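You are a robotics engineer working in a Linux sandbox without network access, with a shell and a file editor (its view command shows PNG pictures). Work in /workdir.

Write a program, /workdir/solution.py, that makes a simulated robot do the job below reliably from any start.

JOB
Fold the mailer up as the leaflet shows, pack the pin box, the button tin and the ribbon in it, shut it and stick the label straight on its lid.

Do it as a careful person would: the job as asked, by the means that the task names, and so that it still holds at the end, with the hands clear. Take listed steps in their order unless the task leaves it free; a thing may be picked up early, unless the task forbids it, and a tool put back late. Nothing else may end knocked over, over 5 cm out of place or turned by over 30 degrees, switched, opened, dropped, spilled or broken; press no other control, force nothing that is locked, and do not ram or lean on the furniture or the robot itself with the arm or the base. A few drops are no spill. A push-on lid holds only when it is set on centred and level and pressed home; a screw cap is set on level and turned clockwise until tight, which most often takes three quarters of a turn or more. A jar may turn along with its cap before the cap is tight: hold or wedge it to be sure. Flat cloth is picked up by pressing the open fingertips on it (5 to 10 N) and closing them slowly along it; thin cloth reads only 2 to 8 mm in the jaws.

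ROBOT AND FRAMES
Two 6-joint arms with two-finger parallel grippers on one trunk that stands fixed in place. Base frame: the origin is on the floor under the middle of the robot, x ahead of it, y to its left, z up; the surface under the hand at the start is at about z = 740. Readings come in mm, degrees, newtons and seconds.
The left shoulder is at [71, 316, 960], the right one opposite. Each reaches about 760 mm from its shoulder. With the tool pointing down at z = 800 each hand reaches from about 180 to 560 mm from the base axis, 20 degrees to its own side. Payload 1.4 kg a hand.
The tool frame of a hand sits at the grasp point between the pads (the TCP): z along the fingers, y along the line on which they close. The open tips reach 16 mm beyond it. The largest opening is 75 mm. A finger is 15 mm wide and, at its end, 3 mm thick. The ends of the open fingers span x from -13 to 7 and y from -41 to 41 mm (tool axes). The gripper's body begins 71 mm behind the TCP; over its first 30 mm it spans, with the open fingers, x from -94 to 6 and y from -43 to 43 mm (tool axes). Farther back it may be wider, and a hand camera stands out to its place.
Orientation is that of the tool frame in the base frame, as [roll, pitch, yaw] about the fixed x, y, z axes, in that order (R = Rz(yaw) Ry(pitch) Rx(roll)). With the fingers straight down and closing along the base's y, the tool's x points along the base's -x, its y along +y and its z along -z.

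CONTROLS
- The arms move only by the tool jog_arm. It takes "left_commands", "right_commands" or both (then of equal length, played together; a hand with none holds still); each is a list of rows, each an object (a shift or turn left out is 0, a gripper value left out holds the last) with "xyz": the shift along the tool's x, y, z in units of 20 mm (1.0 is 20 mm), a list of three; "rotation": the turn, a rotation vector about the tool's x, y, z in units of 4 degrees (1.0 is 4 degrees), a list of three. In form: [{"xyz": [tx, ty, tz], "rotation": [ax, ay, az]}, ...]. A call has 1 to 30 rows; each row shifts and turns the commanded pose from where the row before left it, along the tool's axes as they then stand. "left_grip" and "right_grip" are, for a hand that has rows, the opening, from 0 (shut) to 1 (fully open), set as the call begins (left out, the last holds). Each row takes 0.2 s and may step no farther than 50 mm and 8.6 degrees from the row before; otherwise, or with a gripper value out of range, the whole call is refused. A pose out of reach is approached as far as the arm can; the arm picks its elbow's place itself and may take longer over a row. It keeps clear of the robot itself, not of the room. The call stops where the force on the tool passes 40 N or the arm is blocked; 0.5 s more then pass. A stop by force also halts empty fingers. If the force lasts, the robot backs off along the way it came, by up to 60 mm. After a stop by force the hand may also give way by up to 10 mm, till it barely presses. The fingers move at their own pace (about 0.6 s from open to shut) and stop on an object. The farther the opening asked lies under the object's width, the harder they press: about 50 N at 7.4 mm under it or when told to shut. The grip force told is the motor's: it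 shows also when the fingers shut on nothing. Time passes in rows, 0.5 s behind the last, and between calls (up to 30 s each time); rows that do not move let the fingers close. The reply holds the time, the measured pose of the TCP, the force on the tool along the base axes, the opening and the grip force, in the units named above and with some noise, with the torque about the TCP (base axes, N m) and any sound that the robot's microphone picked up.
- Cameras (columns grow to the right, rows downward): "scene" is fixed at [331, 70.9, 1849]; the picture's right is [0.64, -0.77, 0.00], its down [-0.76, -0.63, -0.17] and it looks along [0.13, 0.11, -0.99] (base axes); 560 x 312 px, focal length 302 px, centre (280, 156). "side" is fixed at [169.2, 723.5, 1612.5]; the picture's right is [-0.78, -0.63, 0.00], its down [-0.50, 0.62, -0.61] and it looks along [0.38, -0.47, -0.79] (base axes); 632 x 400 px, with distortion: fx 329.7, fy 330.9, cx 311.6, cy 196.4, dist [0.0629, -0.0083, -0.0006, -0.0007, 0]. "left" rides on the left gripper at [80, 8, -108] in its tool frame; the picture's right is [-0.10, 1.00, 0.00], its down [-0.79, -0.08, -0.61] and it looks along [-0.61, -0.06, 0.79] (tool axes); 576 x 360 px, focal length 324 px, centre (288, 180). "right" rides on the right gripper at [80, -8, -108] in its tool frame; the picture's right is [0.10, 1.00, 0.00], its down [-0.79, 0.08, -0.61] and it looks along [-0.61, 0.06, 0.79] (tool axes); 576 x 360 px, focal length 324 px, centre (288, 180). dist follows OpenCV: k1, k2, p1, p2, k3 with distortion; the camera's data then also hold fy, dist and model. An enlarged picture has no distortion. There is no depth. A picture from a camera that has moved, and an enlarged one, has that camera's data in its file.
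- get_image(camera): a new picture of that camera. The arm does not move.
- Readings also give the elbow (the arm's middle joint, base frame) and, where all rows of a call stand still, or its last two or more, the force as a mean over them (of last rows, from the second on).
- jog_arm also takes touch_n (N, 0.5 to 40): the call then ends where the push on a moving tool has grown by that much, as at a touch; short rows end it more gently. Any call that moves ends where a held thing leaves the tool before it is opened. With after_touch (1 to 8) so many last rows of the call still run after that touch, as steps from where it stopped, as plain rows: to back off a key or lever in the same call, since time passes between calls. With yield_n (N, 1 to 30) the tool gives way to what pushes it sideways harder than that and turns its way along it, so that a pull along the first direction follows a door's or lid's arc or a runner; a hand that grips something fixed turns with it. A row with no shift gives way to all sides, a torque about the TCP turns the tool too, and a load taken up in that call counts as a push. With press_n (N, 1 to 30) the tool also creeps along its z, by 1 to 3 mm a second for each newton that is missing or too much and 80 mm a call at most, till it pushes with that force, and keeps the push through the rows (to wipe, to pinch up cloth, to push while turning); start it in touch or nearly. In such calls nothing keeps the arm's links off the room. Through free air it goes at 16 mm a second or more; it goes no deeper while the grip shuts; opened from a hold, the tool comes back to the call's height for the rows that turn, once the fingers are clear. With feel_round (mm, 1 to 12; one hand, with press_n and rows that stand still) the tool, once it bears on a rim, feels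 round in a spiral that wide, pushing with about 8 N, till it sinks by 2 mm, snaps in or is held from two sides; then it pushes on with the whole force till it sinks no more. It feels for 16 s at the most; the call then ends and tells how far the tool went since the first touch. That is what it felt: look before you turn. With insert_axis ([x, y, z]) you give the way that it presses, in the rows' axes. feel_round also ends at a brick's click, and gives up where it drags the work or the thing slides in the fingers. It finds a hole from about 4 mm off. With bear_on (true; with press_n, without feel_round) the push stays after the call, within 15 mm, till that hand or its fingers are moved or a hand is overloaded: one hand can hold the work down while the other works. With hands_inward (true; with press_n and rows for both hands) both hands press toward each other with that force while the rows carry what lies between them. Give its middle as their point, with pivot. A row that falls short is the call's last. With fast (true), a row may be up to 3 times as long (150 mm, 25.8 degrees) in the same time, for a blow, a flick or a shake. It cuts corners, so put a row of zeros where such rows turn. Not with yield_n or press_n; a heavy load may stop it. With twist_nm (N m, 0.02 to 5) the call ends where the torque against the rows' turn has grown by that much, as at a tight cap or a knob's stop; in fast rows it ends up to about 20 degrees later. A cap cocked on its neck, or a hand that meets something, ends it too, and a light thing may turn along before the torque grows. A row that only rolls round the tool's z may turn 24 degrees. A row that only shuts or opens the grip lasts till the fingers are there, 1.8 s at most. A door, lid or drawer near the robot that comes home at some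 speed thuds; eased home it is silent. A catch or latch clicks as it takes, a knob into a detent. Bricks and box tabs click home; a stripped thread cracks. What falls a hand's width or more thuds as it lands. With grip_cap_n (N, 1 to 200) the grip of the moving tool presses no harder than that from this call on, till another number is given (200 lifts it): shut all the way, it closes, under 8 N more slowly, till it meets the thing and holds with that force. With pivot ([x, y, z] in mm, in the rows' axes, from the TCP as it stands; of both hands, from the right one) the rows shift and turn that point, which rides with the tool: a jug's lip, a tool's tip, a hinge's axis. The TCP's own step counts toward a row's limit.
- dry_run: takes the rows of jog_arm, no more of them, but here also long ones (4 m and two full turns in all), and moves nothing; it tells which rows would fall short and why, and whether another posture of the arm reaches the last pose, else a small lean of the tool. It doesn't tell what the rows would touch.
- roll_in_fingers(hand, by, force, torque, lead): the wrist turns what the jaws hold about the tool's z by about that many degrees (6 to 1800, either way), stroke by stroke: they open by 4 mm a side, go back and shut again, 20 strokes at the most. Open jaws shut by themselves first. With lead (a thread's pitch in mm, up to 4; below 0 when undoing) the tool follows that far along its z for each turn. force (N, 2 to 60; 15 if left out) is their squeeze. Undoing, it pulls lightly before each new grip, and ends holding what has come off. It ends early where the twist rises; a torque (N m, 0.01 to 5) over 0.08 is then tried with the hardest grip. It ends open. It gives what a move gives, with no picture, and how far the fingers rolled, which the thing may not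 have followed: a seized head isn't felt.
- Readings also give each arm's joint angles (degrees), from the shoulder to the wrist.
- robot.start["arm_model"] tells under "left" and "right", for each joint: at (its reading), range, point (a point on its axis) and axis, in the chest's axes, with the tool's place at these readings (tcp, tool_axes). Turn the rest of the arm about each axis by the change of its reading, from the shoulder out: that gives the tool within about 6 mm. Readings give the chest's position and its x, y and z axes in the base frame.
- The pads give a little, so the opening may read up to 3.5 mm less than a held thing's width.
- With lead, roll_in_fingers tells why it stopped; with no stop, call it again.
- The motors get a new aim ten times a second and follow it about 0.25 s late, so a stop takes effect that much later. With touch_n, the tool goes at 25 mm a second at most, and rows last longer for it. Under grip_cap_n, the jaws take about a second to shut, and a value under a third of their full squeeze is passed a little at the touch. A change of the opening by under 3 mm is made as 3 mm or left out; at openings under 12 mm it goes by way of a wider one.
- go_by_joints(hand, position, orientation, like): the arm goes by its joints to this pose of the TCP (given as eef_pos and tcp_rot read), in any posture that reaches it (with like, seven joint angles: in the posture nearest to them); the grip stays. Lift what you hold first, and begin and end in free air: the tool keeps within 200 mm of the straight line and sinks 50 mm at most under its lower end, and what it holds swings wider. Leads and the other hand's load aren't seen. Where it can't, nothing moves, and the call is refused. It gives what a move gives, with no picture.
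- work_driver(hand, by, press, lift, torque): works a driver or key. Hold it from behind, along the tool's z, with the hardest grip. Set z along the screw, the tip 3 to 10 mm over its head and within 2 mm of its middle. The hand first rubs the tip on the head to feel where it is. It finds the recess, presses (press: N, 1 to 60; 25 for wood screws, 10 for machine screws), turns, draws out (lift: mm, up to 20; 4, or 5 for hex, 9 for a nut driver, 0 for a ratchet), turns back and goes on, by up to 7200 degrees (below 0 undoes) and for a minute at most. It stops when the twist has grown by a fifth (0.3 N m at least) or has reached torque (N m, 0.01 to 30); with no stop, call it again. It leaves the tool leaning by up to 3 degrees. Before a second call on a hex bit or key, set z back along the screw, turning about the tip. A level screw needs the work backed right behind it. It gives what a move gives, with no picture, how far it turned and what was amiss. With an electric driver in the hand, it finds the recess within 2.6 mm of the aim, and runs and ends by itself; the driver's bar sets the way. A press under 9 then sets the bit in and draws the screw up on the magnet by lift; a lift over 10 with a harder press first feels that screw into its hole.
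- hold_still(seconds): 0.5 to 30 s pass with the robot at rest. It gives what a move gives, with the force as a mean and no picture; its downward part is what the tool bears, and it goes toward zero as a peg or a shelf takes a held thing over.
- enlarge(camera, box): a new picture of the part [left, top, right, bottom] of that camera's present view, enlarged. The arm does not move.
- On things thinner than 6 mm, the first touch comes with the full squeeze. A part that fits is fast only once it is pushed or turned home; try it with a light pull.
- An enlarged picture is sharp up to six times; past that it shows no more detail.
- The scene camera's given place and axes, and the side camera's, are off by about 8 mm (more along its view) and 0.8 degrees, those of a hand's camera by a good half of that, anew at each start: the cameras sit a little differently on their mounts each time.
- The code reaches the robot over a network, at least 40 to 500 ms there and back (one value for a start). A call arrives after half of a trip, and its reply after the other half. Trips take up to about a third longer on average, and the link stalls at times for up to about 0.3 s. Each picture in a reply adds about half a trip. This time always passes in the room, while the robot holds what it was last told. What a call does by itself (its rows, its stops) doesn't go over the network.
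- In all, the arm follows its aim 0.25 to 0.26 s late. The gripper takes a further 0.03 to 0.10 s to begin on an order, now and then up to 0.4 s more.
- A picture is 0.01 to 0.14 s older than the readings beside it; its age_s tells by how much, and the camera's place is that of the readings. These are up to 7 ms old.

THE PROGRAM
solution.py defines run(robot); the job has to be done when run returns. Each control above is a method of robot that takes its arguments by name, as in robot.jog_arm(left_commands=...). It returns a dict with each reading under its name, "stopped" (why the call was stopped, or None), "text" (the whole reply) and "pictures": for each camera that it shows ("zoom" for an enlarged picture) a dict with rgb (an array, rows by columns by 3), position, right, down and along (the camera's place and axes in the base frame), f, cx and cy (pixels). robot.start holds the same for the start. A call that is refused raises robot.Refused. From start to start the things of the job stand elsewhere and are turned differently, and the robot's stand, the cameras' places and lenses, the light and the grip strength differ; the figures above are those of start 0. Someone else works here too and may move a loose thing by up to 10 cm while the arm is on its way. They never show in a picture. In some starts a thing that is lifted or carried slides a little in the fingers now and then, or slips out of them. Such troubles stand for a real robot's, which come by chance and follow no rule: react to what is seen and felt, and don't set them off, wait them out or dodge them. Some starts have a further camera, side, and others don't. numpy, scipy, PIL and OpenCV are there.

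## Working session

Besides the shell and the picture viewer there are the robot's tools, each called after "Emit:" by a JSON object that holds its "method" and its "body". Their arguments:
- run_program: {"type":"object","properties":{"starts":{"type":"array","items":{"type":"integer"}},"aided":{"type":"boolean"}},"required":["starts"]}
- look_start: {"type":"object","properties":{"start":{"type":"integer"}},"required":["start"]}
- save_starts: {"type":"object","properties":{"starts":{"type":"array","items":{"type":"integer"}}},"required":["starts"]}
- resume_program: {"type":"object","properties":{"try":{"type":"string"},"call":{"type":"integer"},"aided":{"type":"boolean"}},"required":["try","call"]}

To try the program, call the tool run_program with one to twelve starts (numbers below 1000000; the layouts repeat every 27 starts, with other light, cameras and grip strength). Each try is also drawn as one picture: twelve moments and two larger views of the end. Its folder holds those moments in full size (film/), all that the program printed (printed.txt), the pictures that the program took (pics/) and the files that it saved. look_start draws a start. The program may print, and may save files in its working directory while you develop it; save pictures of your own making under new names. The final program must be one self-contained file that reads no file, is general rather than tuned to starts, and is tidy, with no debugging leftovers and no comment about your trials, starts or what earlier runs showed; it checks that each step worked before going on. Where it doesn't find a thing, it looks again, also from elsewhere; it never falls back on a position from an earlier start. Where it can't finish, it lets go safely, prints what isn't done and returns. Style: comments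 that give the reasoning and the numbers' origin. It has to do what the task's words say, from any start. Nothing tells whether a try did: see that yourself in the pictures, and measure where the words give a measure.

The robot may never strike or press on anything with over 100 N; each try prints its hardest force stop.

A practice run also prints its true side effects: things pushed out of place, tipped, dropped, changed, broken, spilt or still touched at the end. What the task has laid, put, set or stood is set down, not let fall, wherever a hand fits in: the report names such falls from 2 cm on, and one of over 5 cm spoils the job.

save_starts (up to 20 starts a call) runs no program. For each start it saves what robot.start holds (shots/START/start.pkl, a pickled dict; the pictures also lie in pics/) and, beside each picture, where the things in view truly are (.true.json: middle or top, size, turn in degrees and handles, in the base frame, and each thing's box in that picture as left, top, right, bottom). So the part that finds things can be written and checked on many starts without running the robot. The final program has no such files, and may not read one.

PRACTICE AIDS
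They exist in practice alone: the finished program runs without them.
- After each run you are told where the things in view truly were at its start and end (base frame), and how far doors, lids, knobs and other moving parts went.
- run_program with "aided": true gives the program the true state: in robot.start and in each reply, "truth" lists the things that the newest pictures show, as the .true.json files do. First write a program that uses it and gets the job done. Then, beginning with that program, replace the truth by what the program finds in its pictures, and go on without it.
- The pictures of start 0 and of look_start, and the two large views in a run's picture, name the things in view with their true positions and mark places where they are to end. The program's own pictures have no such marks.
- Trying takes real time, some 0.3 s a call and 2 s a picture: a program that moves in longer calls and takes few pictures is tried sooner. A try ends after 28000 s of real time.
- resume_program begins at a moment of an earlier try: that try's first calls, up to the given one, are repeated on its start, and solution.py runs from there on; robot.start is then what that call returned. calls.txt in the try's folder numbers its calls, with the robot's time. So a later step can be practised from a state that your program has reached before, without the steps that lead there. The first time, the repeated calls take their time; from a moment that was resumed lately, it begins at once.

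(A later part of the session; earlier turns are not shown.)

```bash
cd /workdir && cat src/fold.py
```

```text
# ---------------------------------------------------------------------------------------------- folding

SIDE_PANELS = ['right outer wall', 'right wall top', 'right inner wall']
FARTHEST = 160          # a wall stays upright only if bent to its crease's end at 150 degrees; the hand leads by 10
SETTING = 6             # seconds till a fold has set as far as it will
SPRING = 0.025          # N mm with which a crease pushes back, per mm of its length and degree past where it rests


def finger_toward(R, direction):
    return int(np.sign(R[:, 1] @ direction))


class Crease:
    """A panel's crease in a stroke's frame, at the place `along` it (u or v of the flat blank).

    A finger that comes from the side reaches `depth` mm past the panel's side edge."""

    def __init__(self, mailer, name, side, along, depth=0):
        panel, flip = PANELS[on_side(name, side)], vec(side, 1, 1)
        F = inv(mailer.M) @ mailer.frames[panel.parent]
        self.name, self.rest, self.spring, self.depth = name, mailer.angles[on_side(name, side)], SPRING * panel.length, depth
        self.point = flip * apply(F, panel.hinge + flip * np.abs(panel.axis) * along)
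        self.flat, self.up = flip * (F[:3, :3] @ panel.out), flip * F[:3, 2]

    def outward(self, deg):
        return cos(deg) * self.flat + sin(deg) * self.up

    def standoff(self, deg, R):
        """From the middle of the card to between the tips of shut fingers that touch it."""
        x, y, z = self.outward(deg + 90) @ R
        return CARD / 2 + max(max(6 * x, np.interp(back, FINGER_BACK, FINGER_HEEL) * x) + np.interp(back, FINGER_BACK, FINGER_THICK) * abs(y) - back * z
                              for back in (0, self.depth))

    def key(self, deg, radius, R, lean_on=0.0):
        """Shut fingers hold the panel at this angle. A crease gives way by half of what it is bent beyond 10 degrees."""
        force = self.spring * max(0, deg - max(self.rest, (deg - 10) / 2)) / radius
        point = self.point + radius * self.outward(deg) - self.standoff(deg, R) * self.outward(deg + 90)
        return Key(point, R, 0, 0, force * (self.outward(deg + 90) - lean_on * self.outward(deg)), {self.name: max(deg, self.rest)})

    def polar(self, point, R):
        """Angle of the panel and radius that fingertips at point stand for."""
        a, b = (point - self.point) @ self.flat, (point - self.point) @ self.up
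        deg, radius = wrap(heading((a, b)) - 90) + 90, np.hypot(a, b)
        return deg + np.degrees(self.standoff(deg + 8, R) / radius), radius

    def urge(self, bench, stroke, key, deg):
        """From this key, push harder in small steps till the fingertips have the panel at deg, and let it set."""
        for _ in range(7):
            bench.follow_holder()
            short = deg - self.polar(bench.fingertip(stroke), key.R)[0]
            if not 2 < short < 50:
                break
            key = key.moved(0, push=key.push + np.clip(short / 12, 0.25, 0.8) * self.outward(deg + 80))
            bench.go(stroke, key, key)
        bench.body.wait(SETTING)
        peek(bench, f'{_} est {deg - short:.0f}', stroke) #dev


def stays(deg):
    """What stays of a fold that was held for some seconds."""
    return 0.63 * (deg - 10)


class LiftEdge(Step):
    """Lift the edge of a small flat panel off the table, where nothing can get under it.

    One fingertip presses on the card behind the crease and the other stands on the table at the edge. The jaws close,
    but not so far that the first could slide over the crease, and the hand tips about it. A third of that stays."""

    def __init__(self, bench, name, v, side):
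        super().__init__(bench, 'lift the ' + on_side(name, side))
        self.name, self.v, self.side, self.loose = name, v, side, [on_side(name, side)]
        self.edge = PANELS[name].shape[:, 0].max()
        self.length = self.edge - PANELS[name].at
        self.span = min(self.length + 10, 64)

    def done(self):
        return lifted(self.bench, self.name, self.side)

    def plan(self, bench):
        def make(deg, tilt):
            R = turn(Y, 3) @ lean(-90, tilt, -90)
            pivot, inner = vec(self.edge - self.span, self.v, CARD + 6 * sin(abs(tilt))), finger_toward(R, -X)
            down = Key(pivot - 7 * X, R, self.span + 11, inner)
            tipped = [Key(pivot - 2 * X, turn(Y, -a) @ R, self.span, inner, -20 * Z, {self.name: a}) for a in np.linspace(0, deg, 4)]
            return [down.moved(45 * Z), down.moved(5 * Z), down.moved(0, push=-3 * Z)] + tipped + [tipped[-1].back(25).moved(25 * Z, width=75)]

        ranges = dict(deg=around(60 if self.length < 50 else 50, 7, 3, 0, 2), tilt=around(0, 8, 1, 3, 1.5))
        return bench.plan(variants(bench.body.arms, make, [self.name], self.side, **ranges))

    def do(self, stroke):
        bench, (_, near, down, *tipped, away) = self.bench, stroke.keys
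        bench.begin(stroke)
        bench.poise(stroke, near)
        bench.go(stroke, down, mm=2)
        bench.go(stroke, *[tipped[0].moved(0, push=down.push)] * 2, grip_cap_n=13)
        bench.go(stroke, tipped[0])
        bench.go(stroke, tipped[0], *tipped, deg=12, mm=40, squeeze=self.span - self.length + 5, fast=True)
        peek(bench, 'tipped', stroke, down.finger) #dev
        bench.go(stroke, tipped[-1].moved(0, width=75, push=0 * Z), away, grip_cap_n=200)
        bench.expect({self.name: 20}, stroke.side)


def lifted(bench, name, side):
    """Is the panel's free edge high enough for a fingertip to get under it?"""
    name = on_side(name, side)
    edge = PANELS[name].shape[side * PANELS[name].shape[:, 0] > np.abs(PANELS[name].shape[:, 0]).max() - 1].mean(0)
    return apply(bench.mailer.frames[name], edge)[2] > TABLE + 10


def by_ear(name, deg, ear_deg, slant, camera):
    """The jaws hold a wall's ear, coming from slant degrees above the ear's own direction."""
    f, ear = PANELS[name].out[1], 'right ' + name.replace('wall', 'ear')
    angles = {'floor': 0, name: deg, ear: ear_deg}
    F = about(PANELS[name].hinge, PANELS[name].axis, deg) @ about(PANELS[ear].hinge, PANELS[ear].axis, ear_deg)
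    return Key(apply(F, (110, f * 85, CARD / 2)), F[:3, :3] @ axes(-way(f * slant), camera * f * way(f * slant - 90)), CARD,
               push=-np.interp(deg, [100, 130, 155], [4, 7, 11]) * Z, angles=angles)


def wall_stroke(bench, name, arm, slant, camera, spare):
    """How far one grip can take a wall. The ear's crease is a free joint on the way: bend it as the arm needs."""
    touch = [name, 'right ' + name.replace('wall', 'ear')]
    rest, ear_rest = (bench.angle(part, arm.side) for part in touch)
    rest -= bench.angle('floor')            # a tipped floor comes down as the back wall is lifted

    def opened(held, lying):
        """Turned as they will hold the ear, but centred on it as it lies, and the lower finger above the table."""
        key, card = (by_ear(name, *degs, slant, camera) for degs in (held, lying))
        key = card.moved(15 * (key.R - card.R)[:, 2], R=key.R, width=48, push=0 * Z)
        key.point[2] = max(key.point[2], np.clip(0.35 * card.point[2], 1.5, 8) + np.abs(key.R[2, :2]) @ (6, 27))
        return [key.moved(42 * turn(PANELS[name].axis, lying[0]) @ vec(cos(lying[1]), 0, sin(lying[1]))), key]

    def fits(*keys, touch=touch):
        return bench.examine(Stroke(arm, arm.side, lambda: keys, {}, 0, touch), spare) >= spare

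    grips = [((late / 7) ** 1.5 + abs(bent) / 15, rest + late, ear_rest + bent) for late in (0, 6, 12, 18) for bent in (0, 12, -12, 24, -24)]
    for cost, deg, ear_deg in sorted(grips):
        # Only where the wall still lies flat may the lower finger wedge the ear up on its way in.
        if fits(by_ear(name, deg, ear_deg, slant, camera)) and fits(*opened((deg, ear_deg), (rest, ear_rest)), touch=touch if rest < 15 else ()):
            break
    else:
        return None

    def trace(path, end, wish):
        for deg in np.linspace(path[0][0], end, int(abs(end - path[0][0]) / 9) + 2)[1:]:
            # Past upright the ear's lower edge meets the flat side wall unless the ear is bent back.
            most = np.interp(deg, [85, 100, 126, 155], [65, 14, -2, -48])
            steps = sorted(path[-1][1] + vec(0, 7, -7, 14, -14, 20, -20), key=lambda ear_deg: abs(ear_deg - min(most - 4, wish(deg))))
            ear_deg = next((e for e in steps if -70 < e < most and fits(by_ear(name, deg, e, slant, camera))), None)
            if ear_deg is None:
                break
            path.append((deg, ear_deg))
        return path

    path = trace([(deg, ear_deg)], FARTHEST, lambda deg: np.interp(deg, [90, 155], [ear_rest, -52]))
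    top, ear_top = path[-1]
    if stays(top) < min(rest + 6, 88):
        return None
    # The blank is so light that it swings about the jaws wherever they hold the ear at another angle than it has set to.
    sprung = ear_rest + 0.63 * (ear_top - ear_rest - np.clip(ear_top - ear_rest, -20, 20))
    home = trace([path[-1]], stays(top), lambda deg: np.interp(deg, [stays(top), top], [sprung, ear_top]))
    if home[-1][0] > stays(top) + 10:
        return None
    out, swing = PANELS[name].out[1], home[-1][1] - sprung
    cost += np.interp(top, [40, 110, FARTHEST], [22, 12.5, 0]) + max(0, abs(swing) - 8) / 4
    cost += bumping(bench, vec(95 * arm.side, 49 * out, 0), arm.side * out * vec(6, 12, 18, -swing / 2, -swing))
    keys = opened(path[0], (rest, ear_rest)) + [by_ear(name, *step, slant, camera) for step in path + home] + opened(home[-1], home[-1])[::-1]
    stroke = Stroke(arm, arm.side, lambda: keys, {}, cost, touch) #dev
    stroke.info = slant, camera, np.array(path + home)[[0, len(path), -1]].T.round(), round(swing); return stroke #dev
    return Stroke(arm, arm.side, lambda: keys, {}, cost, touch)


def bumping(bench, pivot, swings):
    """The cost of the blank's nearing the things beside it, as it swings by these angles about a point of its own."""
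    room, card, pivot = bench.clearance(), bench.mailer.points(PANELS), apply(bench.mailer.M, pivot)
    return sum(np.interp(room(apply(about(pivot, Z, deg), card)), [6, 16], [3, 0]) for deg in swings)


class FoldWall(Step):
    """The jaws take a wall by an ear and turn it about its crease, which needs no second hand, but several grips."""
    tries, folds = 10, 0

    def __init__(self, bench, name, wish, enough):
        super().__init__(bench, 'fold up the ' + name)
        self.name, self.ear, self.wish, self.enough = name, 'right ' + name.replace('wall', 'ear'), wish, enough
        self.lifts = {side: LiftEdge(bench, self.ear, 75 * PANELS[name].out[1], side) for side in (1, -1)}
        self.loose = [name, self.ear, on_side(self.ear, -1), 'back wall', 'lid']

    def done(self):
        return self.bench.angle(self.name) - self.bench.angle('floor') >= max(self.enough, self.wish - 2 * max(0, self.folds - 1))

    def plan(self, bench):
        """Where the better ear still lies flat, the stroke that lifts it."""
        plans = []
        for arm in bench.body.arms:
            ready = bench if lifted(bench, self.ear, arm.side) else bench.supposing(angles={on_side(self.ear, arm.side): 20})
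            for spare in (3, -2):       # a place to move the blank to has to leave room for the errors of that move
                plan = ready.plan(filter(None, [wall_stroke(ready, self.name, arm, slant, camera, spare) for slant in range(0, 66, 8) for camera in (1, -1)]))
                if plan is not NO_PLAN or ready is not self.bench:
                    break
            if ready is not bench:
                score, *lift = self.lifts[arm.side].plan(bench)
                plan = (3 + score + min(plan[0], 40), *lift) if lift else NO_PLAN
            plans.append(plan)
        return best_of(plans)

    def do(self, stroke):
        bench, keys = self.bench, stroke.keys
        if not lifted(bench, self.ear, stroke.side):
            return self.lifts[stroke.side].do(stroke)
        top = int(np.argmax([key.angles[self.name] for key in keys]))
        bench.begin(stroke)
        bench.poise(stroke, keys[1], mm=6)
        bench.pinch(stroke, keys[2].moved(0, push=-Z))
        bench.go(stroke, *keys[2:top + 1], squeeze=CARD)
        bench.body.wait(SETTING)
        peek(bench, 'held', stroke) #dev
        bench.go(stroke, *keys[top:-2], squeeze=CARD)
        bench.go(stroke, keys[-2], *keys[-2:])
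        bench.expect({**keys[-1].angles, self.name: min(90, stays(keys[top].angles[self.name]))}, stroke.side)
        self.folds += 1


def lid_frame(lid, flap=0, wall=90):
    """The tuck flap's frame; with the flap straight, that is the lid's too."""
    return functools.reduce(np.dot, [about(PANELS[name].hinge, PANELS[name].axis, deg) for name, deg in (('back wall', wall), ('lid', lid), ('tuck flap', flap))])


def by_flap(u, v, slant, lid, flap, wall=90):
    """The jaws hold the flap from its free edge, slanting to their own side, their tips at u, v of the flat blank."""
    F = lid_frame(lid, flap, wall)
    return Key(apply(F, (u, v, CARD / 2)), F[:3, :3] @ axes(-way(90 - slant), way(-slant)), CARD, angles={'back wall': wall, 'lid': lid, 'tuck flap': flap})


def by_lid(bench, arm, lid, force):
    """The jaws reach over the straight flap down to the lid, hold that at this angle and press the mailer down by it."""
    def make(u, slant):
        shut = by_flap(u, 195, slant, rest, 0, wall)
        opened = shut.moved(0, width=40)
        return [opened.back(85), opened, shut, by_flap(u, 195, slant, lid, 0).moved(0, push=-force * Z)]

    rest, wall = bench.angle('lid'), bench.angle('back wall')
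    return variants([arm], make, ['lid', 'tuck flap'], u=around(55, 10, 2, 1), slant=around(25, 10, 2, 4, 0.3))


class FoldEar(Step):
    """Shut fingers sweep an ear in. The other hand holds the ear's wall, which the least outward force would unfold."""
    MOST = 146

    def __init__(self, bench, arm, name):
        super().__init__(bench, 'fold in the ' + on_side(name, arm.side))
        self.arm, self.name, self.wall = arm, name, PANELS[name].parent
        self.loose, self.outcome = [on_side(name, arm.side), self.wall], {on_side(name, arm.side): stays(self.MOST)}
        self.along = 59 * PANELS[self.wall].out[1]      # low down, where a push has little hold on the wall

    def done(self):
        return self.bench.angle(self.name, self.arm.side) > 80 - 3 * self.made

    def plan(self, bench):
        front, held = self.wall == 'front wall', bench.supposing(angles={self.wall: 90})
        crease = Crease(held.mailer, self.name, self.arm.side, self.along)

        def make(toward, tilt):
            R = lean(toward, tilt, toward - 90)
            behind = crease.key(crease.rest, 36, R).moved(-14 * crease.outward(crease.rest + 90))
            sweep = [crease.key(deg, 37, R, lean_on=-np.interp(deg, [90, 125], [0, 0.4 * front])) for deg in np.linspace(crease.rest, self.MOST - 8, 7)]
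            sweep = [key.moved(0, push=0.75 * key.push - 0.2 * np.linalg.norm(key.push) * Z) for key in sweep]
            home = [crease.key(deg, radius, R).moved(0, push=0 * Z, angles={self.name: max(deg, 85)}) for deg, radius in ((120, 37), (90, 38), (60, 43))]
            return [behind.moved(40 * X + 20 * Z), behind] + sweep + home + [home[-1].back(50)]

        strokes = variants([self.arm], make, [self.name], toward=around(-17 if front else -41, 4, 3, 2, 0.3), tilt=around(50, 3, 4, 0, 0.5))
        return held.plan_pair(strokes, lambda arm: by_front_wall(bench, arm) if front else by_lid(bench, arm, bench.angle('lid'), 5))

    def do(self, stroke, holder):
        bench, keys = self.bench, stroke.keys
        with bench.gripped(holder):
            bench.approach(stroke)
            bench.poise(stroke, keys[1])
            bench.go(stroke, *keys[2:9], mm=10)
            Crease(bench.mailer, self.name, stroke.side, self.along).urge(bench, stroke, keys[8], self.MOST)
            bench.go(stroke, *keys[9:], mm=10)
            bench.expect(self.outcome)


class RaiseSide(Step):
    """Shut fingers get under the inner wall's edge, work on to the outer wall and push that upright.

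    They stay low and advance between two lifts, unloaded: a fingertip that sticks to the inner wall only curls that up."""

    def __init__(self, bench, arm):
        super().__init__(bench, f'raise the {arm.name} side')
        self.arm, self.loose = arm, [on_side(name, arm.side) for name in SIDE_PANELS[::2]]
        self.needs, self.outcome = [LiftEdge(bench, SIDE_PANELS[2], -28, arm.side)], {self.loose[0]: 50}

    def done(self):
        return self.bench.angle(SIDE_PANELS[0], self.arm.side) > 38

    def plan(self, bench):
        def make(toward, tilt, v):
            R, crease = lean(toward, tilt, toward - 90), Crease(bench.mailer, SIDE_PANELS[0], self.arm.side, v)
            keys = [Key((u, v, z), R, 0) for u, z in ((240, 55), (230, 5), (198, 5), (190, 18), (168, 4), (159, 16), (140, 8))]
            keys += [crease.key(deg, 42, R) for deg in (45, 65, 80, 90)]
            return keys + [Key((u, v, z), R, 0, angles={SIDE_PANELS[0]: 50}) for u, z in ((150, 45), (190, 90))]

        strokes = variants([self.arm], make, SIDE_PANELS, toward=around(0, 15, 2, 2), tilt=around(55, 6, 3, 0, 1.5), v=around(0, 12, 2, 0))
        return bench.supposing(angles={'front wall': 90}).plan_pair(strokes, functools.partial(by_front_wall, bench, force=13))

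    def do(self, stroke, holder):
        bench, keys = self.bench, stroke.keys
        with bench.gripped(holder):
            bench.approach(stroke)
            bench.poise(stroke, keys[1])
            bench.go(stroke, *keys[2:-2], mm=6)
            bench.body.wait(4)
            peek(bench, f'{keys[-3].point}', stroke) #dev
            bench.go(stroke, *keys[-2:])
            bench.expect(self.outcome)


def straddle(outer, top, inner, height, radius, force, pitch, v):
    """One fingertip on the outer wall at this height, the other on the inner wall at this radius."""
    angles = dict(zip(SIDE_PANELS, (outer, top, inner)))
    frames = Mailer(np.eye(4), angles).frames
    a, b = (apply(frames[name], vec(PANELS[name].at + r, 0, 0)) for name, r in ((SIDE_PANELS[0], height), (SIDE_PANELS[2], radius)))
    R = turn(Y, heading((a[0] - b[0], b[2] - a[2]))) @ lean(-90, pitch, -90)
    return Key((a + b) / 2 + v * Y, R, np.linalg.norm(a - b), angles=angles, push=-force * Z)


LATCHED = dict(zip(SIDE_PANELS + ['right front ear', 'right back ear', 'front wall', 'back wall'], (90, 80, 100, 90, 90, 90, 90)))


class RollSide(Step):
    """One fingertip backs the outer wall while the other takes the inner wall over and down.

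    That leaves the tab above its slot, as the narrow wall top bends less than the inner wall. So the palm presses on
    the wall top, and the hand twists till the inner fingertip has the tab home; shut jaws would hold it back."""
    SPRUNG = dict(zip(SIDE_PANELS, (52, 36, 66)))       # what stays if the tab does not catch

    def __init__(self, bench, arm):
        super().__init__(bench, f'roll the {arm.name} inner wall over')
        self.arm, self.needs, self.clicked = arm, [RaiseSide(bench, arm)], False

    def done(self):
        outer, top, inner = (self.bench.angle(name, self.arm.side) for name in SIDE_PANELS)
        return outer > 80 and top + inner > 160

    def look(self):
        """Without a click, the side may have stayed anywhere on its way."""
        states = [LATCHED, self.SPRUNG] + [dict(zip(SIDE_PANELS, degs)) for degs in ((52, 4, 76), (85, 20, 95), (50, 0, 22)) if not self.clicked]
        self.bench.survey([on_side(name, self.arm.side) for name in SIDE_PANELS if not self.clicked],
                          [{on_side(name, self.arm.side): deg for name, deg in angles.items()} for angles in states])

    @staticmethod
    def pressing(twist, force, lift=0, width=15):
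        T = about(vec(89.5, 0, 65), Y, -twist) @ pose(vec(89.5, 25, 12 + lift), lean(-90, 44, -90))
        return Key(T[:3, 3], T[:3, :3], width, push=-force * Z, angles=LATCHED).moved(0, behind=PALM)

    def plan(self, bench):
        def make(pitch, v):
            keys = [straddle(*step, pitch, v) for step in (
                (80, 10, 40, 48, 40, 0), (83, 30, 60, 48, 40, 2), (85, 45, 75, 46, 40, 2), (86, 55, 90, 33, 40, 3), (88, 65, 100, 22, 42, 3))]
            pressed = [self.pressing(0, 16), self.pressing(16, 16), self.pressing(0, 0, 10, 40), self.pressing(0, 0, 70, 40)]
            return [keys[0].moved(by * X, angles={}) for by in (110, 60)] + keys + pressed

        strokes = variants([self.arm], make, list(LATCHED)[:5], pitch=around(42, 6, 4, 0), v=around(15, 8, 3, 0))
        return bench.supposing(angles={'front wall': 90}).plan_pair(strokes, functools.partial(by_front_wall, bench))

    def latch(self, stroke):
        """True once the tab is heard to click."""
        bench, pressing = self.bench, self.pressing
        for force in (15, 18, 20):
            bench.go(stroke, *[pressing(0, 0, 8)] * 3)
            bench.go(stroke, pressing(-3, 4), *[pressing(-3, 10)] * 3, *[pressing(0, force)] * 5, mm=3)
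            for twist in (6, 12, 16, 16, 8, 18):
                if 'click' not in bench.body.heard:
                    bench.go(stroke, *[pressing(twist, force)] * 4, deg=2)
            peek(bench, f'{force}', stroke) #dev
            bench.go(stroke, pressing(4, 0), pressing(0, 0, 4))
            if 'click' in bench.body.heard:
                return True
        return False

    def do(self, stroke, holder):
        bench, (*rolling, _, _, opened, away) = self.bench, stroke.keys
        with bench.gripped(holder):
            bench.approach(stroke)
            bench.body.heard = ''
            for key in rolling[2:]:
                bench.go(stroke, key, mm=8)
            self.clicked = self.latch(stroke)
            bench.go(stroke, opened, opened, away)
            bench.expect(LATCHED if self.clicked else self.SPRUNG, stroke.side)
            if self.clicked:        # the front wall now stays upright
                holder.revise(rest=90)
```

```bash
cd /workdir && cat src/pack.py src/label.py
```

```text
# ---------------------------------------------------------------------------------------------- packing

# In a zigzag (u, v), which leaves room for the fingertips between them and 10 mm for the lid's wings at the ends.
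SLOTS = {'pin box': (51, -1), 'button tin': (-2, 19), 'ribbon': (-46, -7)}
GENTLE = 9              # N; several times what these things weigh, and far from denting them


def clasp(foot, toward, tilt, width, roll=0):
    """The jaws around a thing whose foot is at this place, their tips 2 mm above what it stands on."""
    point = (2 + 6 * sin(abs(tilt))) * Z + (2 - 6 * sin(tilt)) * way(toward)
    R = turn(way(toward), roll)
    return Key(foot + R @ point + width / 2 * sin(abs(roll)) * Z, R @ lean(toward, tilt, toward), width)


def tilt_inside(v):
    """Only a hand that leans over the front wall by about this much fits in between that wall and the lid."""
    return 34.5 + 0.45 * v


def out_of_mailer(key):
    return 90 * unit(1.4 * Z - key.R[:, 2])


def put_keys(key, out):
    return [key.moved(out), key.moved(0.6 * out), key.moved(0.25 * out), key] + [key.moved(t * out, width=key.width + 6) for t in (0, 0.5, 1)]


class Pack(Step):
    """Takes an item into the mailer. If it cannot be gripped as that needs, it is first set down nearer by and turned."""
    tries = 6

    def __init__(self, bench, name):
        super().__init__(bench, 'pack the ' + name)
        self.name, self.size, self.likely, self.tidied = name, ITEMS[name], {}, 0
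        self.round = self.size[0] == self.size[1]

    def done(self):
        """In the mailer, and neither where the wings and the flap come down nor in the way of the next item."""
        if self.name not in self.bench.packed:
            return False
        T = self.bench.packed[self.name].T
        half = vec(*self.size) / 2 if self.round else np.abs(T[:3, :3]) @ self.size / 2
        clear = abs(T[0, 3]) + half[0] < 74 and T[1, 3] - half[1] > -39
        in_place = (np.abs(T[:2, 3] - SLOTS[self.name]) < (8, 14)).all() or len(self.bench.packed) == len(ITEMS)
        return clear and in_place or self.tidied >= 3

    def look(self):
        super().look()
        find_items(self.bench, **self.likely)
        self.likely = {}

    def taken(self, place):
        return any(np.hypot(*thing.T[:2, 3] - place) < 22 for name, thing in self.bench.packed.items() if name != self.name)

    def picks(self, bench, arms, tilts, turns):
        def make(turned, tilt):
            T = inv(bench.mailer.M) @ self.bench.where(self.name)
            key = clasp(T[:3, 3], heading(T[:, 0]) + turned, tilt, self.size[turned % 180 == 0])
            opened = key.moved(0, width=min(75, key.width + 24))
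            return [opened.moved(45 * Z), opened.moved(22 * Z), opened, key, key.moved(45 * Z)]

        turns = range(0, 360, 15) if self.round else turns
        return variants(arms, make, [self.name, 'board'], side=1, turned=dict.fromkeys(turns, 0), tilt=tilts)

    def puts_in_mailer(self, arm):
        """Near a side wall the hand leans away from that too, as the fingers thicken upward; the thing then lands on its
        edge and settles by 5 mm. Where no place on the floor is left, it goes on top of the others."""
        def make(place, tilt, roll):
            roll += place[0] / 4
            key = clasp(vec(*place, CARD + self.size[2] * self.taken(place)), -90 - roll / 3, tilt_inside(place[1]) + tilt, self.size[1], roll)
            return put_keys(key, out_of_mailer(key))

        places = [(u + du, v + dv) for u, v in SLOTS.values() for du, dv in ((0, 0), (-3, 0), (3, 0), (0, -4), (0, 3))]
        places = {place: np.hypot(*vec(*place) - SLOTS[self.name]) ** 0.5 + 12 * self.taken(place) for place in places if abs(place[0]) + self.size[1] / 2 < 72}
        return variants([arm], make, [self.name], side=1, place=places, tilt=around(0, 3, 1, 1, 0.3), roll=around(0, 3, 1, 1))

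    def puts_on_table(self, pick):
        """To a free place between the thing and the mailer, and turned so that it can be taken as packing needs it."""
        bench, M = self.bench, self.bench.mailer.M
        start = apply(inv(M), bench.where(self.name)[:3, 3]) * vec(1, 1, 0)
        taken = np.vstack([thing.points for other, thing in bench.things.items() if other != self.name] + [bench.mailer.points(PANELS)])
        spots = [t * start + (1 - t) * vec(np.sign(start[0]) * u, 0, 0) for t in (0.1, 0.3, 0.5) for u in (150, 200, 250, 320)]
        spots = {tuple(spot): 0 for spot in spots if np.linalg.norm((taken - apply(M, spot))[:, :2], axis=1).min() > 55}

        def make(spot, toward):
            return put_keys(clasp(vec(*spot), toward, pick.how['tilt'], pick.keys[3].width), 40 * Z)

        towards = around(-90, 20, 4, 4) if pick.how['turned'] % 180 == 0 else {-140: 0, -40: 0, -160: 1, -20: 1}
        return variants([pick.arm], make, [self.name], side=1, spot=spots, toward=towards)

    def plan_tidying(self, bench):
        """No finger fits between a wall and an item that is too near it, so shut ones press on its top and draw it along."""
        start = bench.packed[self.name].T[:2, 3]
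        shift = min((slot - start for slot in SLOTS.values()), key=lambda shift: np.hypot(*shift) + 100 * self.taken(start + shift))
        ahead = unit((*shift, 0.1))

        def make(tilt, roll):
            top, roll = vec(*start, CARD + self.size[2] - 2) + 9 * self.round * ahead, roll + start[0] / 4
            on_it = clasp(top, -90 - roll / 3, tilt_inside(start[1] + shift[1] / 2) + tilt, 0, roll)
            drawing, there = on_it.moved(0, push=1.8 * ahead - 4 * Z), on_it.moved((*shift, 8))
            return [on_it.moved(out_of_mailer(on_it)), on_it.moved(8 * Z), on_it.moved(0, push=-4 * Z), drawing, *[drawing.moved((*shift, 0))] * 2,
                    there.moved(-8 * Z, push=-2 * Z), there, there.moved(out_of_mailer(on_it))]

        strokes = variants(bench.body.arms, make, list(ITEMS), side=1, tilt=around(0, 5, 2, 1, 0.3), roll=around(0, 5, 1, 1))
        return bench.plan_pair(strokes, functools.partial(on_side_wall, force=8))

    def tidy(self, stroke, holder):
        self.tidied += 1
        with self.bench.pressed(holder):
            self.bench.approach(stroke)
            self.bench.poise(stroke, stroke.keys[1])
            self.bench.go(stroke, *stroke.keys[2:], mm=5)
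        self.likely = {self.name: self.bench.mailer.M @ shifted(self.bench.packed[self.name].T, stroke.keys[4].point - stroke.keys[3].point)}

    def attempt(self):
        def direct(arm, bench):
            return bench.plan(self.picks(bench, [arm], around(tilt_inside(SLOTS[self.name][1]), 5, 3, 3, 1.5), (0, 180)))

        def putting(supposed):
            """The mailer may be moved for that, but not into the way of the taking."""
            plan = supposed.plan(self.puts_in_mailer(arm))
            return NO_PLAN if plan[0] < np.inf and supposed.things and direct(arm, supposed)[0] > score + EFFORT else plan

        def anyhow(bench):
            return self.picks(bench, bench.body.arms, around(18, 6, 6, 6, 0.3), (0, 90, 180, 270))

        bench = self.bench
        if self.name in bench.packed:
            return self.tidy(*make_room(bench, self.plan_tidying))
        if not bench.packed and not self.made:
            find_items(bench)
        if bench.plan(anyhow(bench))[0] > 12:
            make_room(bench, lambda supposed: supposed.plan(anyhow(supposed)))
        # An arm that reaches far across the other's side has little strength and aim left.
        across = bench.where(self.name)[1, 3] / 60
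        score, arm = best_of([(direct(arm, bench)[0] + max(0, arm.side * across), arm) for arm in bench.body.arms])
        staged = NO_PLAN
        if score > 12:
            for first, pick in bench.ranked(anyhow(bench), {}, 3):
                staged = best_of([staged] + [(12 + first + second, pick, put) for second, put in bench.ranked(self.puts_on_table(pick), {})])
        if staged[0] < score:
            note('staged', *staged[1:]) #dev
            return self.do(*staged[1:])
        put, = make_room(bench, putting)
        self.do(*strokes_of(direct(arm, bench)), put)

    def do(self, pick, put):
        bench, arm = self.bench, pick.arm
        bench.rest(bench.body.other(arm))
        bench.approach(pick)
        bench.body.settle(arm)
        T = bench.where(self.name)
        seen = bench.inspect(self.name, arm.name, T, 10, 12)
        if seen is None:
            self.likely = {self.name: T}
            raise Moved(f'the {self.name} was moved')
        # From so low the camera judges well what lies across its view, but not how far off it is.
        across = unit(arm.now[:3, 1] * vec(1, 1, 0))
        T = shifted(T, across * ((seen - T)[:3, 3] @ across))
        bench.note_item(self.name, T)
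        pick.revise()
        _, near, around_it, shut, up = pick.keys
        bench.poise(pick, near)
        bench.go(pick, around_it, mm=8)
        bench.go(pick, *[shut] * 7, squeeze=75, grip_cap_n=GENTLE)
        if abs(arm.width - shut.width + 1) > 4:
            raise Trouble(f'the jaws missed the {self.name}')
        bench.go(pick, up, squeeze=75)
        bench.note_item(self.name, None)
        self.likely = {self.name: put.keys[3].placed(bench.mailer.M, 1)[0] @ inv(shut.placed(bench.mailer.M, 1)[0]) @ T}
        planned = bench.mailer
        try:
            bench.begin(put, load=1)
        except Trouble:
            # Back to where it came from, rather than let it fall.
            pick.keys = [key.moved(0, carried=inv(bench.mailer.M) @ planned.M) for key in put_keys(shut, up.point - shut.point)]
            bench.approach(pick, load=1)
            self.set_down(pick)
            raise
        self.set_down(put)

    def set_down(self, put):
        bench, keys = self.bench, put.keys
        for key in keys[1:3]:
            if put.arm.width < 8:
                raise Trouble(f'the {self.name} slipped out of the jaws')
            bench.poise(put, key, squeeze=75)
        bench.go(put, *[keys[3].moved(-2 * Z, push=-1.5 * Z)] * 2, mm=6, squeeze=75)
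        peek(bench, f'down {keys[3].point}', put) #dev
        bench.go(put, *[keys[4].moved(-2 * Z, push=-1.5 * Z)] * 3, *keys[5:])


# ---------------------------------------------------------------------------------------------- the label

BITE = 13               # how far the jaws reach over the label's free end, of the 20 mm that overhang the feeder
DROOP = 4               # degrees by which it hangs below the line of the fingers
GRIPS = {(camera, slant): abs(slant) / 10 + (camera < 0) for slant in (0, 15, -15, 30, -30) for camera in (1, -1)}      # with their costs


def by_label(F, y, z, dip, grip, width=0):
    """The fingers point about along the label (its frame is F), and dip; the arm does not reach it with level ones."""
    camera, slant = grip
    return Key(apply(F, (0, y, z)), F[:3, :3] @ turn(X, -dip) @ axes(way(90 + slant), camera * way(slant)), width)


def on_label(arms, places, width, **ranges):
    """The fingertips press on the label at each of these places (v), lifting in between."""
    def make(toward, tilt, roll):
        R = lean(toward, tilt, toward + roll)
        downs = [Key((0, v, LID_TOP + 6 * sin(tilt)), R, width) for v in places]
        keys = [key for down in downs for key in (down.moved(9 * Z), down, down.moved(0, push=-12 * Z), down, down.moved(9 * Z))]
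        return [keys[0].back(45)] + keys + [keys[-1].back(45)]

    return variants(arms, make, ['lid'], **ranges)


def label_on_lid(bench):
    """The label's pose on the lid, or None if it is not seen there."""
    F = bench.mailer.M @ pose(LID_TOP * Z)
    for camera in ('scene', 'left', 'right'):
        T = bench.inspect('label', camera, F, 40)
        if T is not None:
            return inv(F) @ T


class LayLabel(Step):
    """One hand peels the label off the feeder and lays it on the lid, far end first. The other pins it down there,
    or its glue would keep it on the finger."""
    tries, laid = 3, False

    def done(self):
        return self.laid

    def look(self):
        super().look()
        self.laid = label_on_lid(self.bench) is not None

    def plan_taking(self, T, grip):
        def make(dip, grip, T=T):
            F = inv(self.bench.mailer.M) @ T
            opened = by_label(F, BITE - 40, 0, dip, grip, 30)
            return [opened.back(45), opened] + [by_label(F, BITE - 40 + y, z, dip, grip) for y, z in ((0, 0), (5, 25), (14, 50), (0, 90))]

        strokes = variants(self.bench.body.arms, make, ['label', 'feeder'], side=1, dip=around(30, 5, 0, 6), grip={grip: GRIPS[grip]})
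        for stroke in strokes:
            stroke.cost += max(0, stroke.arm.side * T[1, 3] / 40)
        return self.bench.plan(strokes)

    @staticmethod
    def plan_laying(arm, grip, bench):
        def make(dip, grip, slip=np.eye(4)):
            F, free = pose(LID_TOP * Z), 80 - BITE
            touch = vec(38 - free * cos(dip + DROOP), free * sin(dip + DROOP))
            keys = [by_label(F, *place, dip, grip) for place in (touch + (0, 40), touch + (0, 8), touch, (BITE - 38, 19), (BITE - 41, 6))]
            keys = [key.moved(key.R @ slip[:3, 3], R=key.R @ slip[:3, :3]) for key in keys]
            return keys + [keys[-1].moved(vec(0, v, z), width=10) for v, z in ((0, 3), (-45, 8), (-50, 45))]

        def helpers(other):
            return on_label([other], (25, 2), 0, toward=around(35, 15, 2, 1), tilt=around(38, 8, 1, 1), roll=around(-40, 20, 1, 1))

        return bench.plan_pair(variants([arm], make, ['lid', 'front wall', 'tuck flap'], side=1, dip=around(35, 5, 1, 4), grip={grip: 0}), helpers)

    def attempt(self):
        bench = self.bench
        T, best = find_label(bench, bench.where('label')), NO_PLAN
        # The grip has to serve for laying too, with the mailer where it is or else turned to suit.
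        places = {bench: 0} | {bench.supposing(HANDIEST @ about(0 * Z, Z, deg), things={}): EFFORT + deg / 10 for deg in (0, 20)}
        for grip in GRIPS:
            score, *takes = self.plan_taking(T, grip)
            if score < best[0]:
                best = best_of([best] + [(score + cost + self.plan_laying(takes[0].arm, grip, place)[0], *takes) for place, cost in places.items()])
        take, = strokes_of(best)
        lay, helper = make_room(bench, functools.partial(self.plan_laying, take.arm, take.how['grip']))
        take.revise()
        self.lay(lay, helper, self.peel(take, T))

    def peel(self, take, T):
        """Gives the label's pose in the tool's frame."""
        bench, arm = self.bench, take.arm
        bench.rest(bench.body.other(arm))
        bench.approach(take)
        bench.body.settle(arm)
        T = bench.inspect('label', arm.name, T, 10, 10)
        if T is None:
            raise Moved('the label was moved')
        take.revise(T=T)
        _, around_it, shut, *peeling = take.keys
        bench.poise(take, around_it)
        bench.go(take, *[shut] * 4)
        bench.go(take, *peeling, mm=4)
        return pose(0 * Z, by_label(np.eye(4), 0, 0, -DROOP, take.how['grip']).R.T) @ pose((40 - BITE) * Y)

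    def lay(self, lay, helper, held):
        bench, arm = self.bench, lay.arm
        for _ in range(3):
            try:
                bench.begin(lay, load=40)
                break
            except Moved:
                lay, helper = strokes_of(self.plan_laying(arm, lay.how['grip'], bench))
        bench.body.settle(arm)
        # Against the teal lid the label shows well, and with that how it really sits in the jaws.
        seen = (bench.inspect('label', camera, arm.now @ held, 14, 25) for camera in ('scene', helper.arm.name))
        T = next((T for T in seen if T is not None), None)
        if T is None:
            raise Trouble('the label is not in the jaws')
        lay.revise(slip=held @ inv(T) @ arm.now)
        bench.poise(lay, lay.keys[1])
        bench.go(lay, *lay.keys[2:5], mm=3)
        lpeek(bench, lay, 'down') #dev
        bench.approach(helper)
        bench.poise(helper, helper.keys[1])
        bench.go(helper, *helper.keys[2:9], mm=4)
        bench.go(lay, *[lay.keys[5]] * 3, lay.keys[6], mm=3)
        bench.go(lay, lay.keys[7])
        bench.go(helper, *helper.keys[9:], mm=8)


class PressLabel(Step):
    """Two fingertips press the label down from end to end."""
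    tries, pressed, straight = 2, False, False

    def done(self):
        return self.pressed and self.straight

    def look(self):
        super().look()
        T = label_on_lid(self.bench)
        self.straight = T is not None and abs(wrap(heading(T[:, 0]), 180)) < 8 and np.hypot(*T[:2, 3]) < 15

    def plan(self, bench):
        return bench.plan(on_label(bench.body.arms, (34, 22, 10, -2, -14, -25, -33), 30, toward={-90: 0}, tilt=around(10, 8, 1, 2), roll={0: 0}))

    def do(self, stroke):
        self.bench.begin(stroke)
        self.bench.poise(stroke, stroke.keys[1])
        self.bench.go(stroke, *stroke.keys[2:], mm=8)
        self.pressed = True
```

```bash
cd /workdir && cat src/cal.py src/shape.py && cat dry1.py && grep -h "label" runs/093_*/log.txt | grep -i insp | awk '{print $0}' | head -70
```

```text
# ---------------------------------------------------------------------------------------------- getting ready

def view_postures(bench, arm, count=9):
    """Postures in which the hand's camera shows much of the blank's outline, with the joints as unlike as can be."""
    rng, found, M, space = np.random.default_rng(0), [], bench.mailer.M, bench.space(bench.mailer)
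    for _ in range(5000):
        T = pose(apply(M, rng.uniform([-130, -110, 105], [130, 110, 180])), lean(*rng.uniform(0, [360, 48, 360])))
        eye, sight = apply(T, LENS), T[:3, :3] @ vec(-0.45, 0, 0.89)
        hit = apply(inv(M), eye + sight * (TABLE - eye[2]) / sight[2])
        if sight[2] < -0.6 and np.hypot(hit[0], hit[1] - 40) < 100 and eye[2] > TABLE + 215 and len(found) < 80:
            q, left = arm.solve(T)
            # With the elbow bent by less than this, the views are up to a centimetre off what the others tell.
            if left < 0.5 and q[2] > 48 and arm.room(q) > 6 and min(space.margins(Shape(arm, q, 75)).values()) > 12:
                found.append(q)
    if len(found) < count:
        raise Trouble(f'the {arm.name} hand cannot get a view of the blank')
    qs, chosen = np.array(found) / vec(15, 15, 25, 20, 20, 60), [0]
    while len(chosen) < count:
        chosen.append(np.argmax(np.linalg.norm(qs[:, None] - qs[chosen], axis=2).min(1)))
    return sorted((found[i] for i in chosen), key=lambda q: q[5])


def find_blank(bench, blank):
    """The flat blank, the table and the leaflet, as the scene camera has them."""
    for camera in bench.viewpoints():
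        if camera == 'scene':
            pic = bench.body.look(camera)
            M, share = blank.find(pic)
            if share > 0.65:
                bench.table, foot = table_and_leaflet(pic, M)
                bench.wall = next(y for y in range(-900, 0, 10) if y >= bench.wall or bench.on_top(450, y) and bench.on_top(550, y))
                if foot is not None:
                    bench.things['leaflet'] = Thing(foot @ pose(10 * Y, turn(X, -25)), (520, 10, 330), 16)
                return M
    raise Trouble('the flat mailer is nowhere to be seen')


def calibrate(bench):
    """The readings are degrees off, the scene camera by centimetres. The flat blank is a known target for both."""
    body, blank = bench.body, Blank()
    bench.mailer = Mailer(find_blank(bench, blank))
    for _ in range(3):
        bench.rest(*body.arms)
        bench.mailer, views = Mailer(find_blank(bench, blank)), {arm: [] for arm in body.arms}
        for arm in body.arms:
            for q in view_postures(bench, arm):
                with contextlib.suppress(Trouble):
                    bench.travel(arm, q, 75)
                    body.wait()
                    views[arm].append(body.look(arm.name))
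            bench.rest(arm)
        unmoved = np.dot(gap(bench.mailer.M, find_blank(bench, blank)), (1, 3)) < 8
        M, errors, misfit = adjust(blank, views, bench.mailer.M)
        print('calibrated', unmoved, M[:2, 3].round(1), round(heading(M[:, 0]), 1), round(misfit, 2)) #dev
        if unmoved and misfit < 2.5:
            break
    else:
        raise Trouble('the views of the flat mailer do not agree')
    for arm, e in zip(views, errors):
        arm.offset, arm.mount, arm.base = arm.corrected(e)
    pic = body.close_up('scene', bench.mailer.points(PANELS))
    bench.mailer, pic.doubts = Mailer(M), vec(8, 8, 16, 1, 1, 1)
    _, _, (body.overhead,) = RIM.fit(bench.mailer, np.full(len(PANELS) + 3, 1e-3), [pic])
    calibrated(bench, pic, _) #dev
    find_blank(bench, blank)


def find_label(bench, likely=None):
    """The label's pose, with y toward the end that is still on the feeder: the free one faces the worker."""
    T = bench.find('label', likely)
    T = T @ pose(0 * Z, turn(Z, 180 * (T[0, 1] < 0)))
    bench.things.update(label=Thing(T, SIZES['label']), feeder=Thing(T @ pose(vec(0, 47, -SIZES['feeder'][2])), SIZES['feeder']))
    bench.wall = min(bench.wall, bench.where('feeder')[1, 3] - 210)         # it has elbow room on either side
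    return T


def find_items(bench, names=ITEMS, **likely):
    """Those in likely have been handled and must be found. One that was only seen before may be hidden by now."""
    for name in sorted(names, key=lambda name: (name in bench.packed, name in likely, name)):
        needed = name in likely or bench.where(name) is None
        with contextlib.suppress(*[Trouble] * (not needed)):
            bench.note_item(name, bench.find(name, likely.get(name, bench.where(name)), needed))


def find_board(bench):
    """It lies under the row of items."""
    a, b = max(itertools.combinations([bench.things[name].T[:3, 3] for name in ITEMS], 2), key=lambda pair: np.linalg.norm(pair[0] - pair[1]))
    outline = Outline('board', bench.body.look('scene'), on_table(*(a + b)[:2] / 2, heading(b - a) + 90))
    x, score = outline.refine(np.zeros(3), 50, 30)
    inspected(bench, 'board', 'scene', outline, x, score) #dev
    bench.things['board'] = Thing(outline.placed(x * (score > outline.surely - EXPECTED)), SIZES['board'], 4)


def look_around(bench):
    """Someone may have moved what is still on the table, or the mailer may have pushed it."""
    find_items(bench, ITEMS.keys() & bench.things)
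    with contextlib.suppress(Trouble):
        bench.uncover(bench.where('board')[:3, 3])
        T = bench.inspect('board', 'scene', bench.where('board'), 40, 25)
        if T is not None:
            bench.things['board'] = Thing(T, SIZES['board'], 4)


def get_ready(bench):
    calibrate(bench)
    find_label(bench)
    find_items(bench)
    find_board(bench)
    for name in ITEMS:
        bench.note_item(name, bench.standing(name, bench.where(name)))
    feet = [thing.points[thing.points[:, 2] < TABLE + 15, :2] for thing in bench.things.values()]
    bench.ground, bench.table = TABLE, cv2.convexHull(np.float32(np.vstack([bench.table[:, 0]] + feet)))


# ---------------------------------------------------------------------------------------------- room that an arm takes
# Measured from pictures of one hand taken by the other. Tool axes, from the fingertips, in mm.

FINGER_BACK = vec(0, 24, 44, 55, 68)        # distance behind the tip,
FINGER_HEEL = vec(-6, -26, -48, -62, -94)   # where its sloping edge lies there (the straight one is at x = 6),
FINGER_THICK = vec(3, 6.5, 12, 16, 22)      # and how thick it is
PALM = 79                                   # the fingers' carriers bridge the jaws this far behind the tips
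PLATE = np.array([[x, y, z] for x in (-94, -44, 6) for y in (-43, 0, 43) for z in (-87, -104)])
LENS = vec(85, 0, -133)
AXLE = vec(-44, 0, -133)                    # the last joint's axis, where the camera's stalk sits on it
WRIST = vec(-44, 0, -182)


def outside(*beyond):
    """Distance from a solid, given how far points lie beyond each of its faces; below zero inside."""
    b = np.array(beyond)
    return np.sqrt((np.maximum(b, 0) ** 2).sum(0)) + np.minimum(b.max(0), 0)


class Shape:
    """An arm in one posture: wedges for the fingers, a slab for their rails and balls for the rest."""

    def __init__(self, arm, q, width):
        T, _, joint = arm.chain.joints(q + arm.bend(q))
        joint = apply(arm.base, joint)
        self.T, self.width, self.shoulder = arm.base @ T @ pose(TIP * Z), width, joint[0]
        lens, axle, wrist = apply(self.T, [LENS - 8 * arm.side * Y, AXLE, WRIST])
        runs = [(lens, lens, 1, 17), (axle, lens, 8, 7), (axle, wrist, 3, 33), (joint[4], 1.35 * joint[4] - 0.35 * wrist, 2, 39),
                (joint[3], joint[3], 1, 44), (joint[3], joint[2], 7, 36), (joint[2], joint[1], 5, 42)]
        runs += [(self.T[:3, 3], apply(self.T, arm.load * Z), 3, 30)] if arm.load else []
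        self.balls = np.vstack([np.linspace(a, b, n) for a, b, n, _ in runs])
        self.radii = np.concatenate([np.full(n, r) for _, _, n, r in runs])

    def corners(self):
        fingers = [np.c_[x + 0 * FINGER_BACK, s * (self.width / 2 + FINGER_THICK), -FINGER_BACK] for x in (FINGER_HEEL, 6) for s in (1, -1)]
        return apply(self.T, np.vstack(fingers + [PLATE]))

    def from_fingers(self, pts):
        x, y, z = apply(inv(self.T), pts).T
        y = np.abs(y) - self.width / 2
        return outside(np.maximum(-y, y - np.interp(-z, FINGER_BACK, FINGER_THICK)), np.maximum(z, -87 - z),
                       np.maximum(x - 6, 0.65 * (np.interp(-z, FINGER_BACK, FINGER_HEEL) - x)))

    def from_rest(self, pts):
        x, y, z = apply(inv(self.T), pts).T
        balls = np.sqrt(np.maximum((pts ** 2).sum(1)[:, None] + (self.balls ** 2).sum(1) - 2 * pts @ self.balls.T, 0)) - self.radii
        return np.minimum(outside(np.abs(x + 44) - 50, np.abs(y) - 43, np.abs(z + 95.5) - 8.5), balls.min(1))

    def points(self):
        corners = self.corners()
        return np.vstack([corners, self.balls]), np.r_[np.zeros(len(corners)), self.radii]

    def from_arm(self, other):
        return min((np.minimum(a.from_fingers(pts), a.from_rest(pts)) - radii).min()
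                   for a, (pts, radii) in ((self, other.points()), (other, self.points())))

    def from_trunk(self):
        """From the trunk's front and top, as dry runs tell them, and with the hand from the arms' bases and what is between."""
        pts, radii = self.points()
        x, y, z = pts[:, 0] - self.shoulder[0], np.abs(pts[:, 1]) - abs(self.shoulder[1]), pts[:, 2]
        bases = np.minimum(outside(np.hypot(x, y) - 70, z - 1030), outside(x, y)) - radii
        return min((outside(pts[:, 0] - 170, z - 865) - radii).min(), bases[:-12].min())

    def hides(self, point, eye):
        sight = np.linspace(point, eye, 60)
        return min(self.from_fingers(sight).min(), self.from_rest(sight).min()) < 45
# dry1.py run survey_call step_index [stop]: kinematic run from a saved survey
import sys; A=sys.argv[1:]; sys.argv=sys.argv[:1]; __name__='x'
exec(open('/workdir/dry.py').read())
import glob
def state(run,n):
    ks=[(pickle.load(open(f,'rb'))['n'],f) for f in glob.glob(f'/workdir/runs/{run}/k*.pkl')]
    f=Fake(int(run.split('start')[1])%27); path=max(k for k in ks if k[0]<=n+1)[1]; f.start=pickle.load(open(path,'rb'))['start']
    body,d=load(f,path); b=Bench(body); b.ground=TABLE; b.wall=d['span'][0]; b.table=d['table']; f.bench=b
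    b.things,b.packed=({n: Thing(*v) for n, v in d[k].items()} for k in ('things', 'packed'))
    b.mailer=Mailer(*pickle.load(open(f'/workdir/runs/{run}/v{n:04d}.pkl','rb'))['found']); return b
if A:
    b=state(A[0],int(A[1]))
    for st in leaflet(b)[int(A[2]):int(A[3]) if A[3:] else int(A[2])+1]:
        try: st.achieve()
        except Trouble as e: print('Stopped',e); break
def last_v(run,n): return max(k for k in [int(f[-8:-4]) for f in glob.glob(f'/workdir/runs/{run}/v*.pkl')] if k<=n)
def show(b, strokes, n=3):
    out=[(s.cost+crowding(b.examine(s,-60)),s) for s in strokes]
    for c,s in sorted(out,key=lambda x:x[0])[:n]: note(f'{c:.1f}',s)
def spy(plan, b, n=2):
    def pp(self, strokes, helpers):
        for a in {s.arm for s in strokes}: show(self,[s for s in strokes if s.arm is a],n); show(self,helpers(self.body.other(a)),1)
        return NO_PLAN
    old=Bench.plan_pair; Bench.plan_pair=pp
    try: plan(b)
    finally: Bench.plan_pair=old
    p=plan(b); print('PAIR',round(p[0],1)); note('',*p[1:])
def qs(b,s):
    q=None
    for k in s.keys:
        T=k.placed(b.mailer.M,s.side)[0]; q,l=s.arm.solve(T) if q is None else s.arm.follow(T,q); print(q.round(),round(l))
def draw(b,*strokes):
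    im=np.full((420,640,3),255,np.uint8); P=lambda p:np.int32(np.c_[320-np.atleast_2d(p)[:,1]*.55,450-np.atleast_2d(p)[:,0]*.55])
    cv2.polylines(im,[P(b.table.reshape(-1,2))],True,(0,0,0))
    for pts,c in [(t.points,(0,150,0)) for t in b.things.values()]+[(b.mailer.points(PANELS),(200,100,0))]+[(sh.points()[0],(0,0,255)) for s in strokes for sh in s.shapes]:
        for p in P(pts): cv2.circle(im,tuple(map(int,p)),1,c)
    for x in (170,300,400,500): cv2.line(im,tuple(map(int,P([x,-30])[0])),tuple(map(int,P([x,30])[0])),(0,0,0))
    cv2.imwrite('/workdir/m1.png',im)
```

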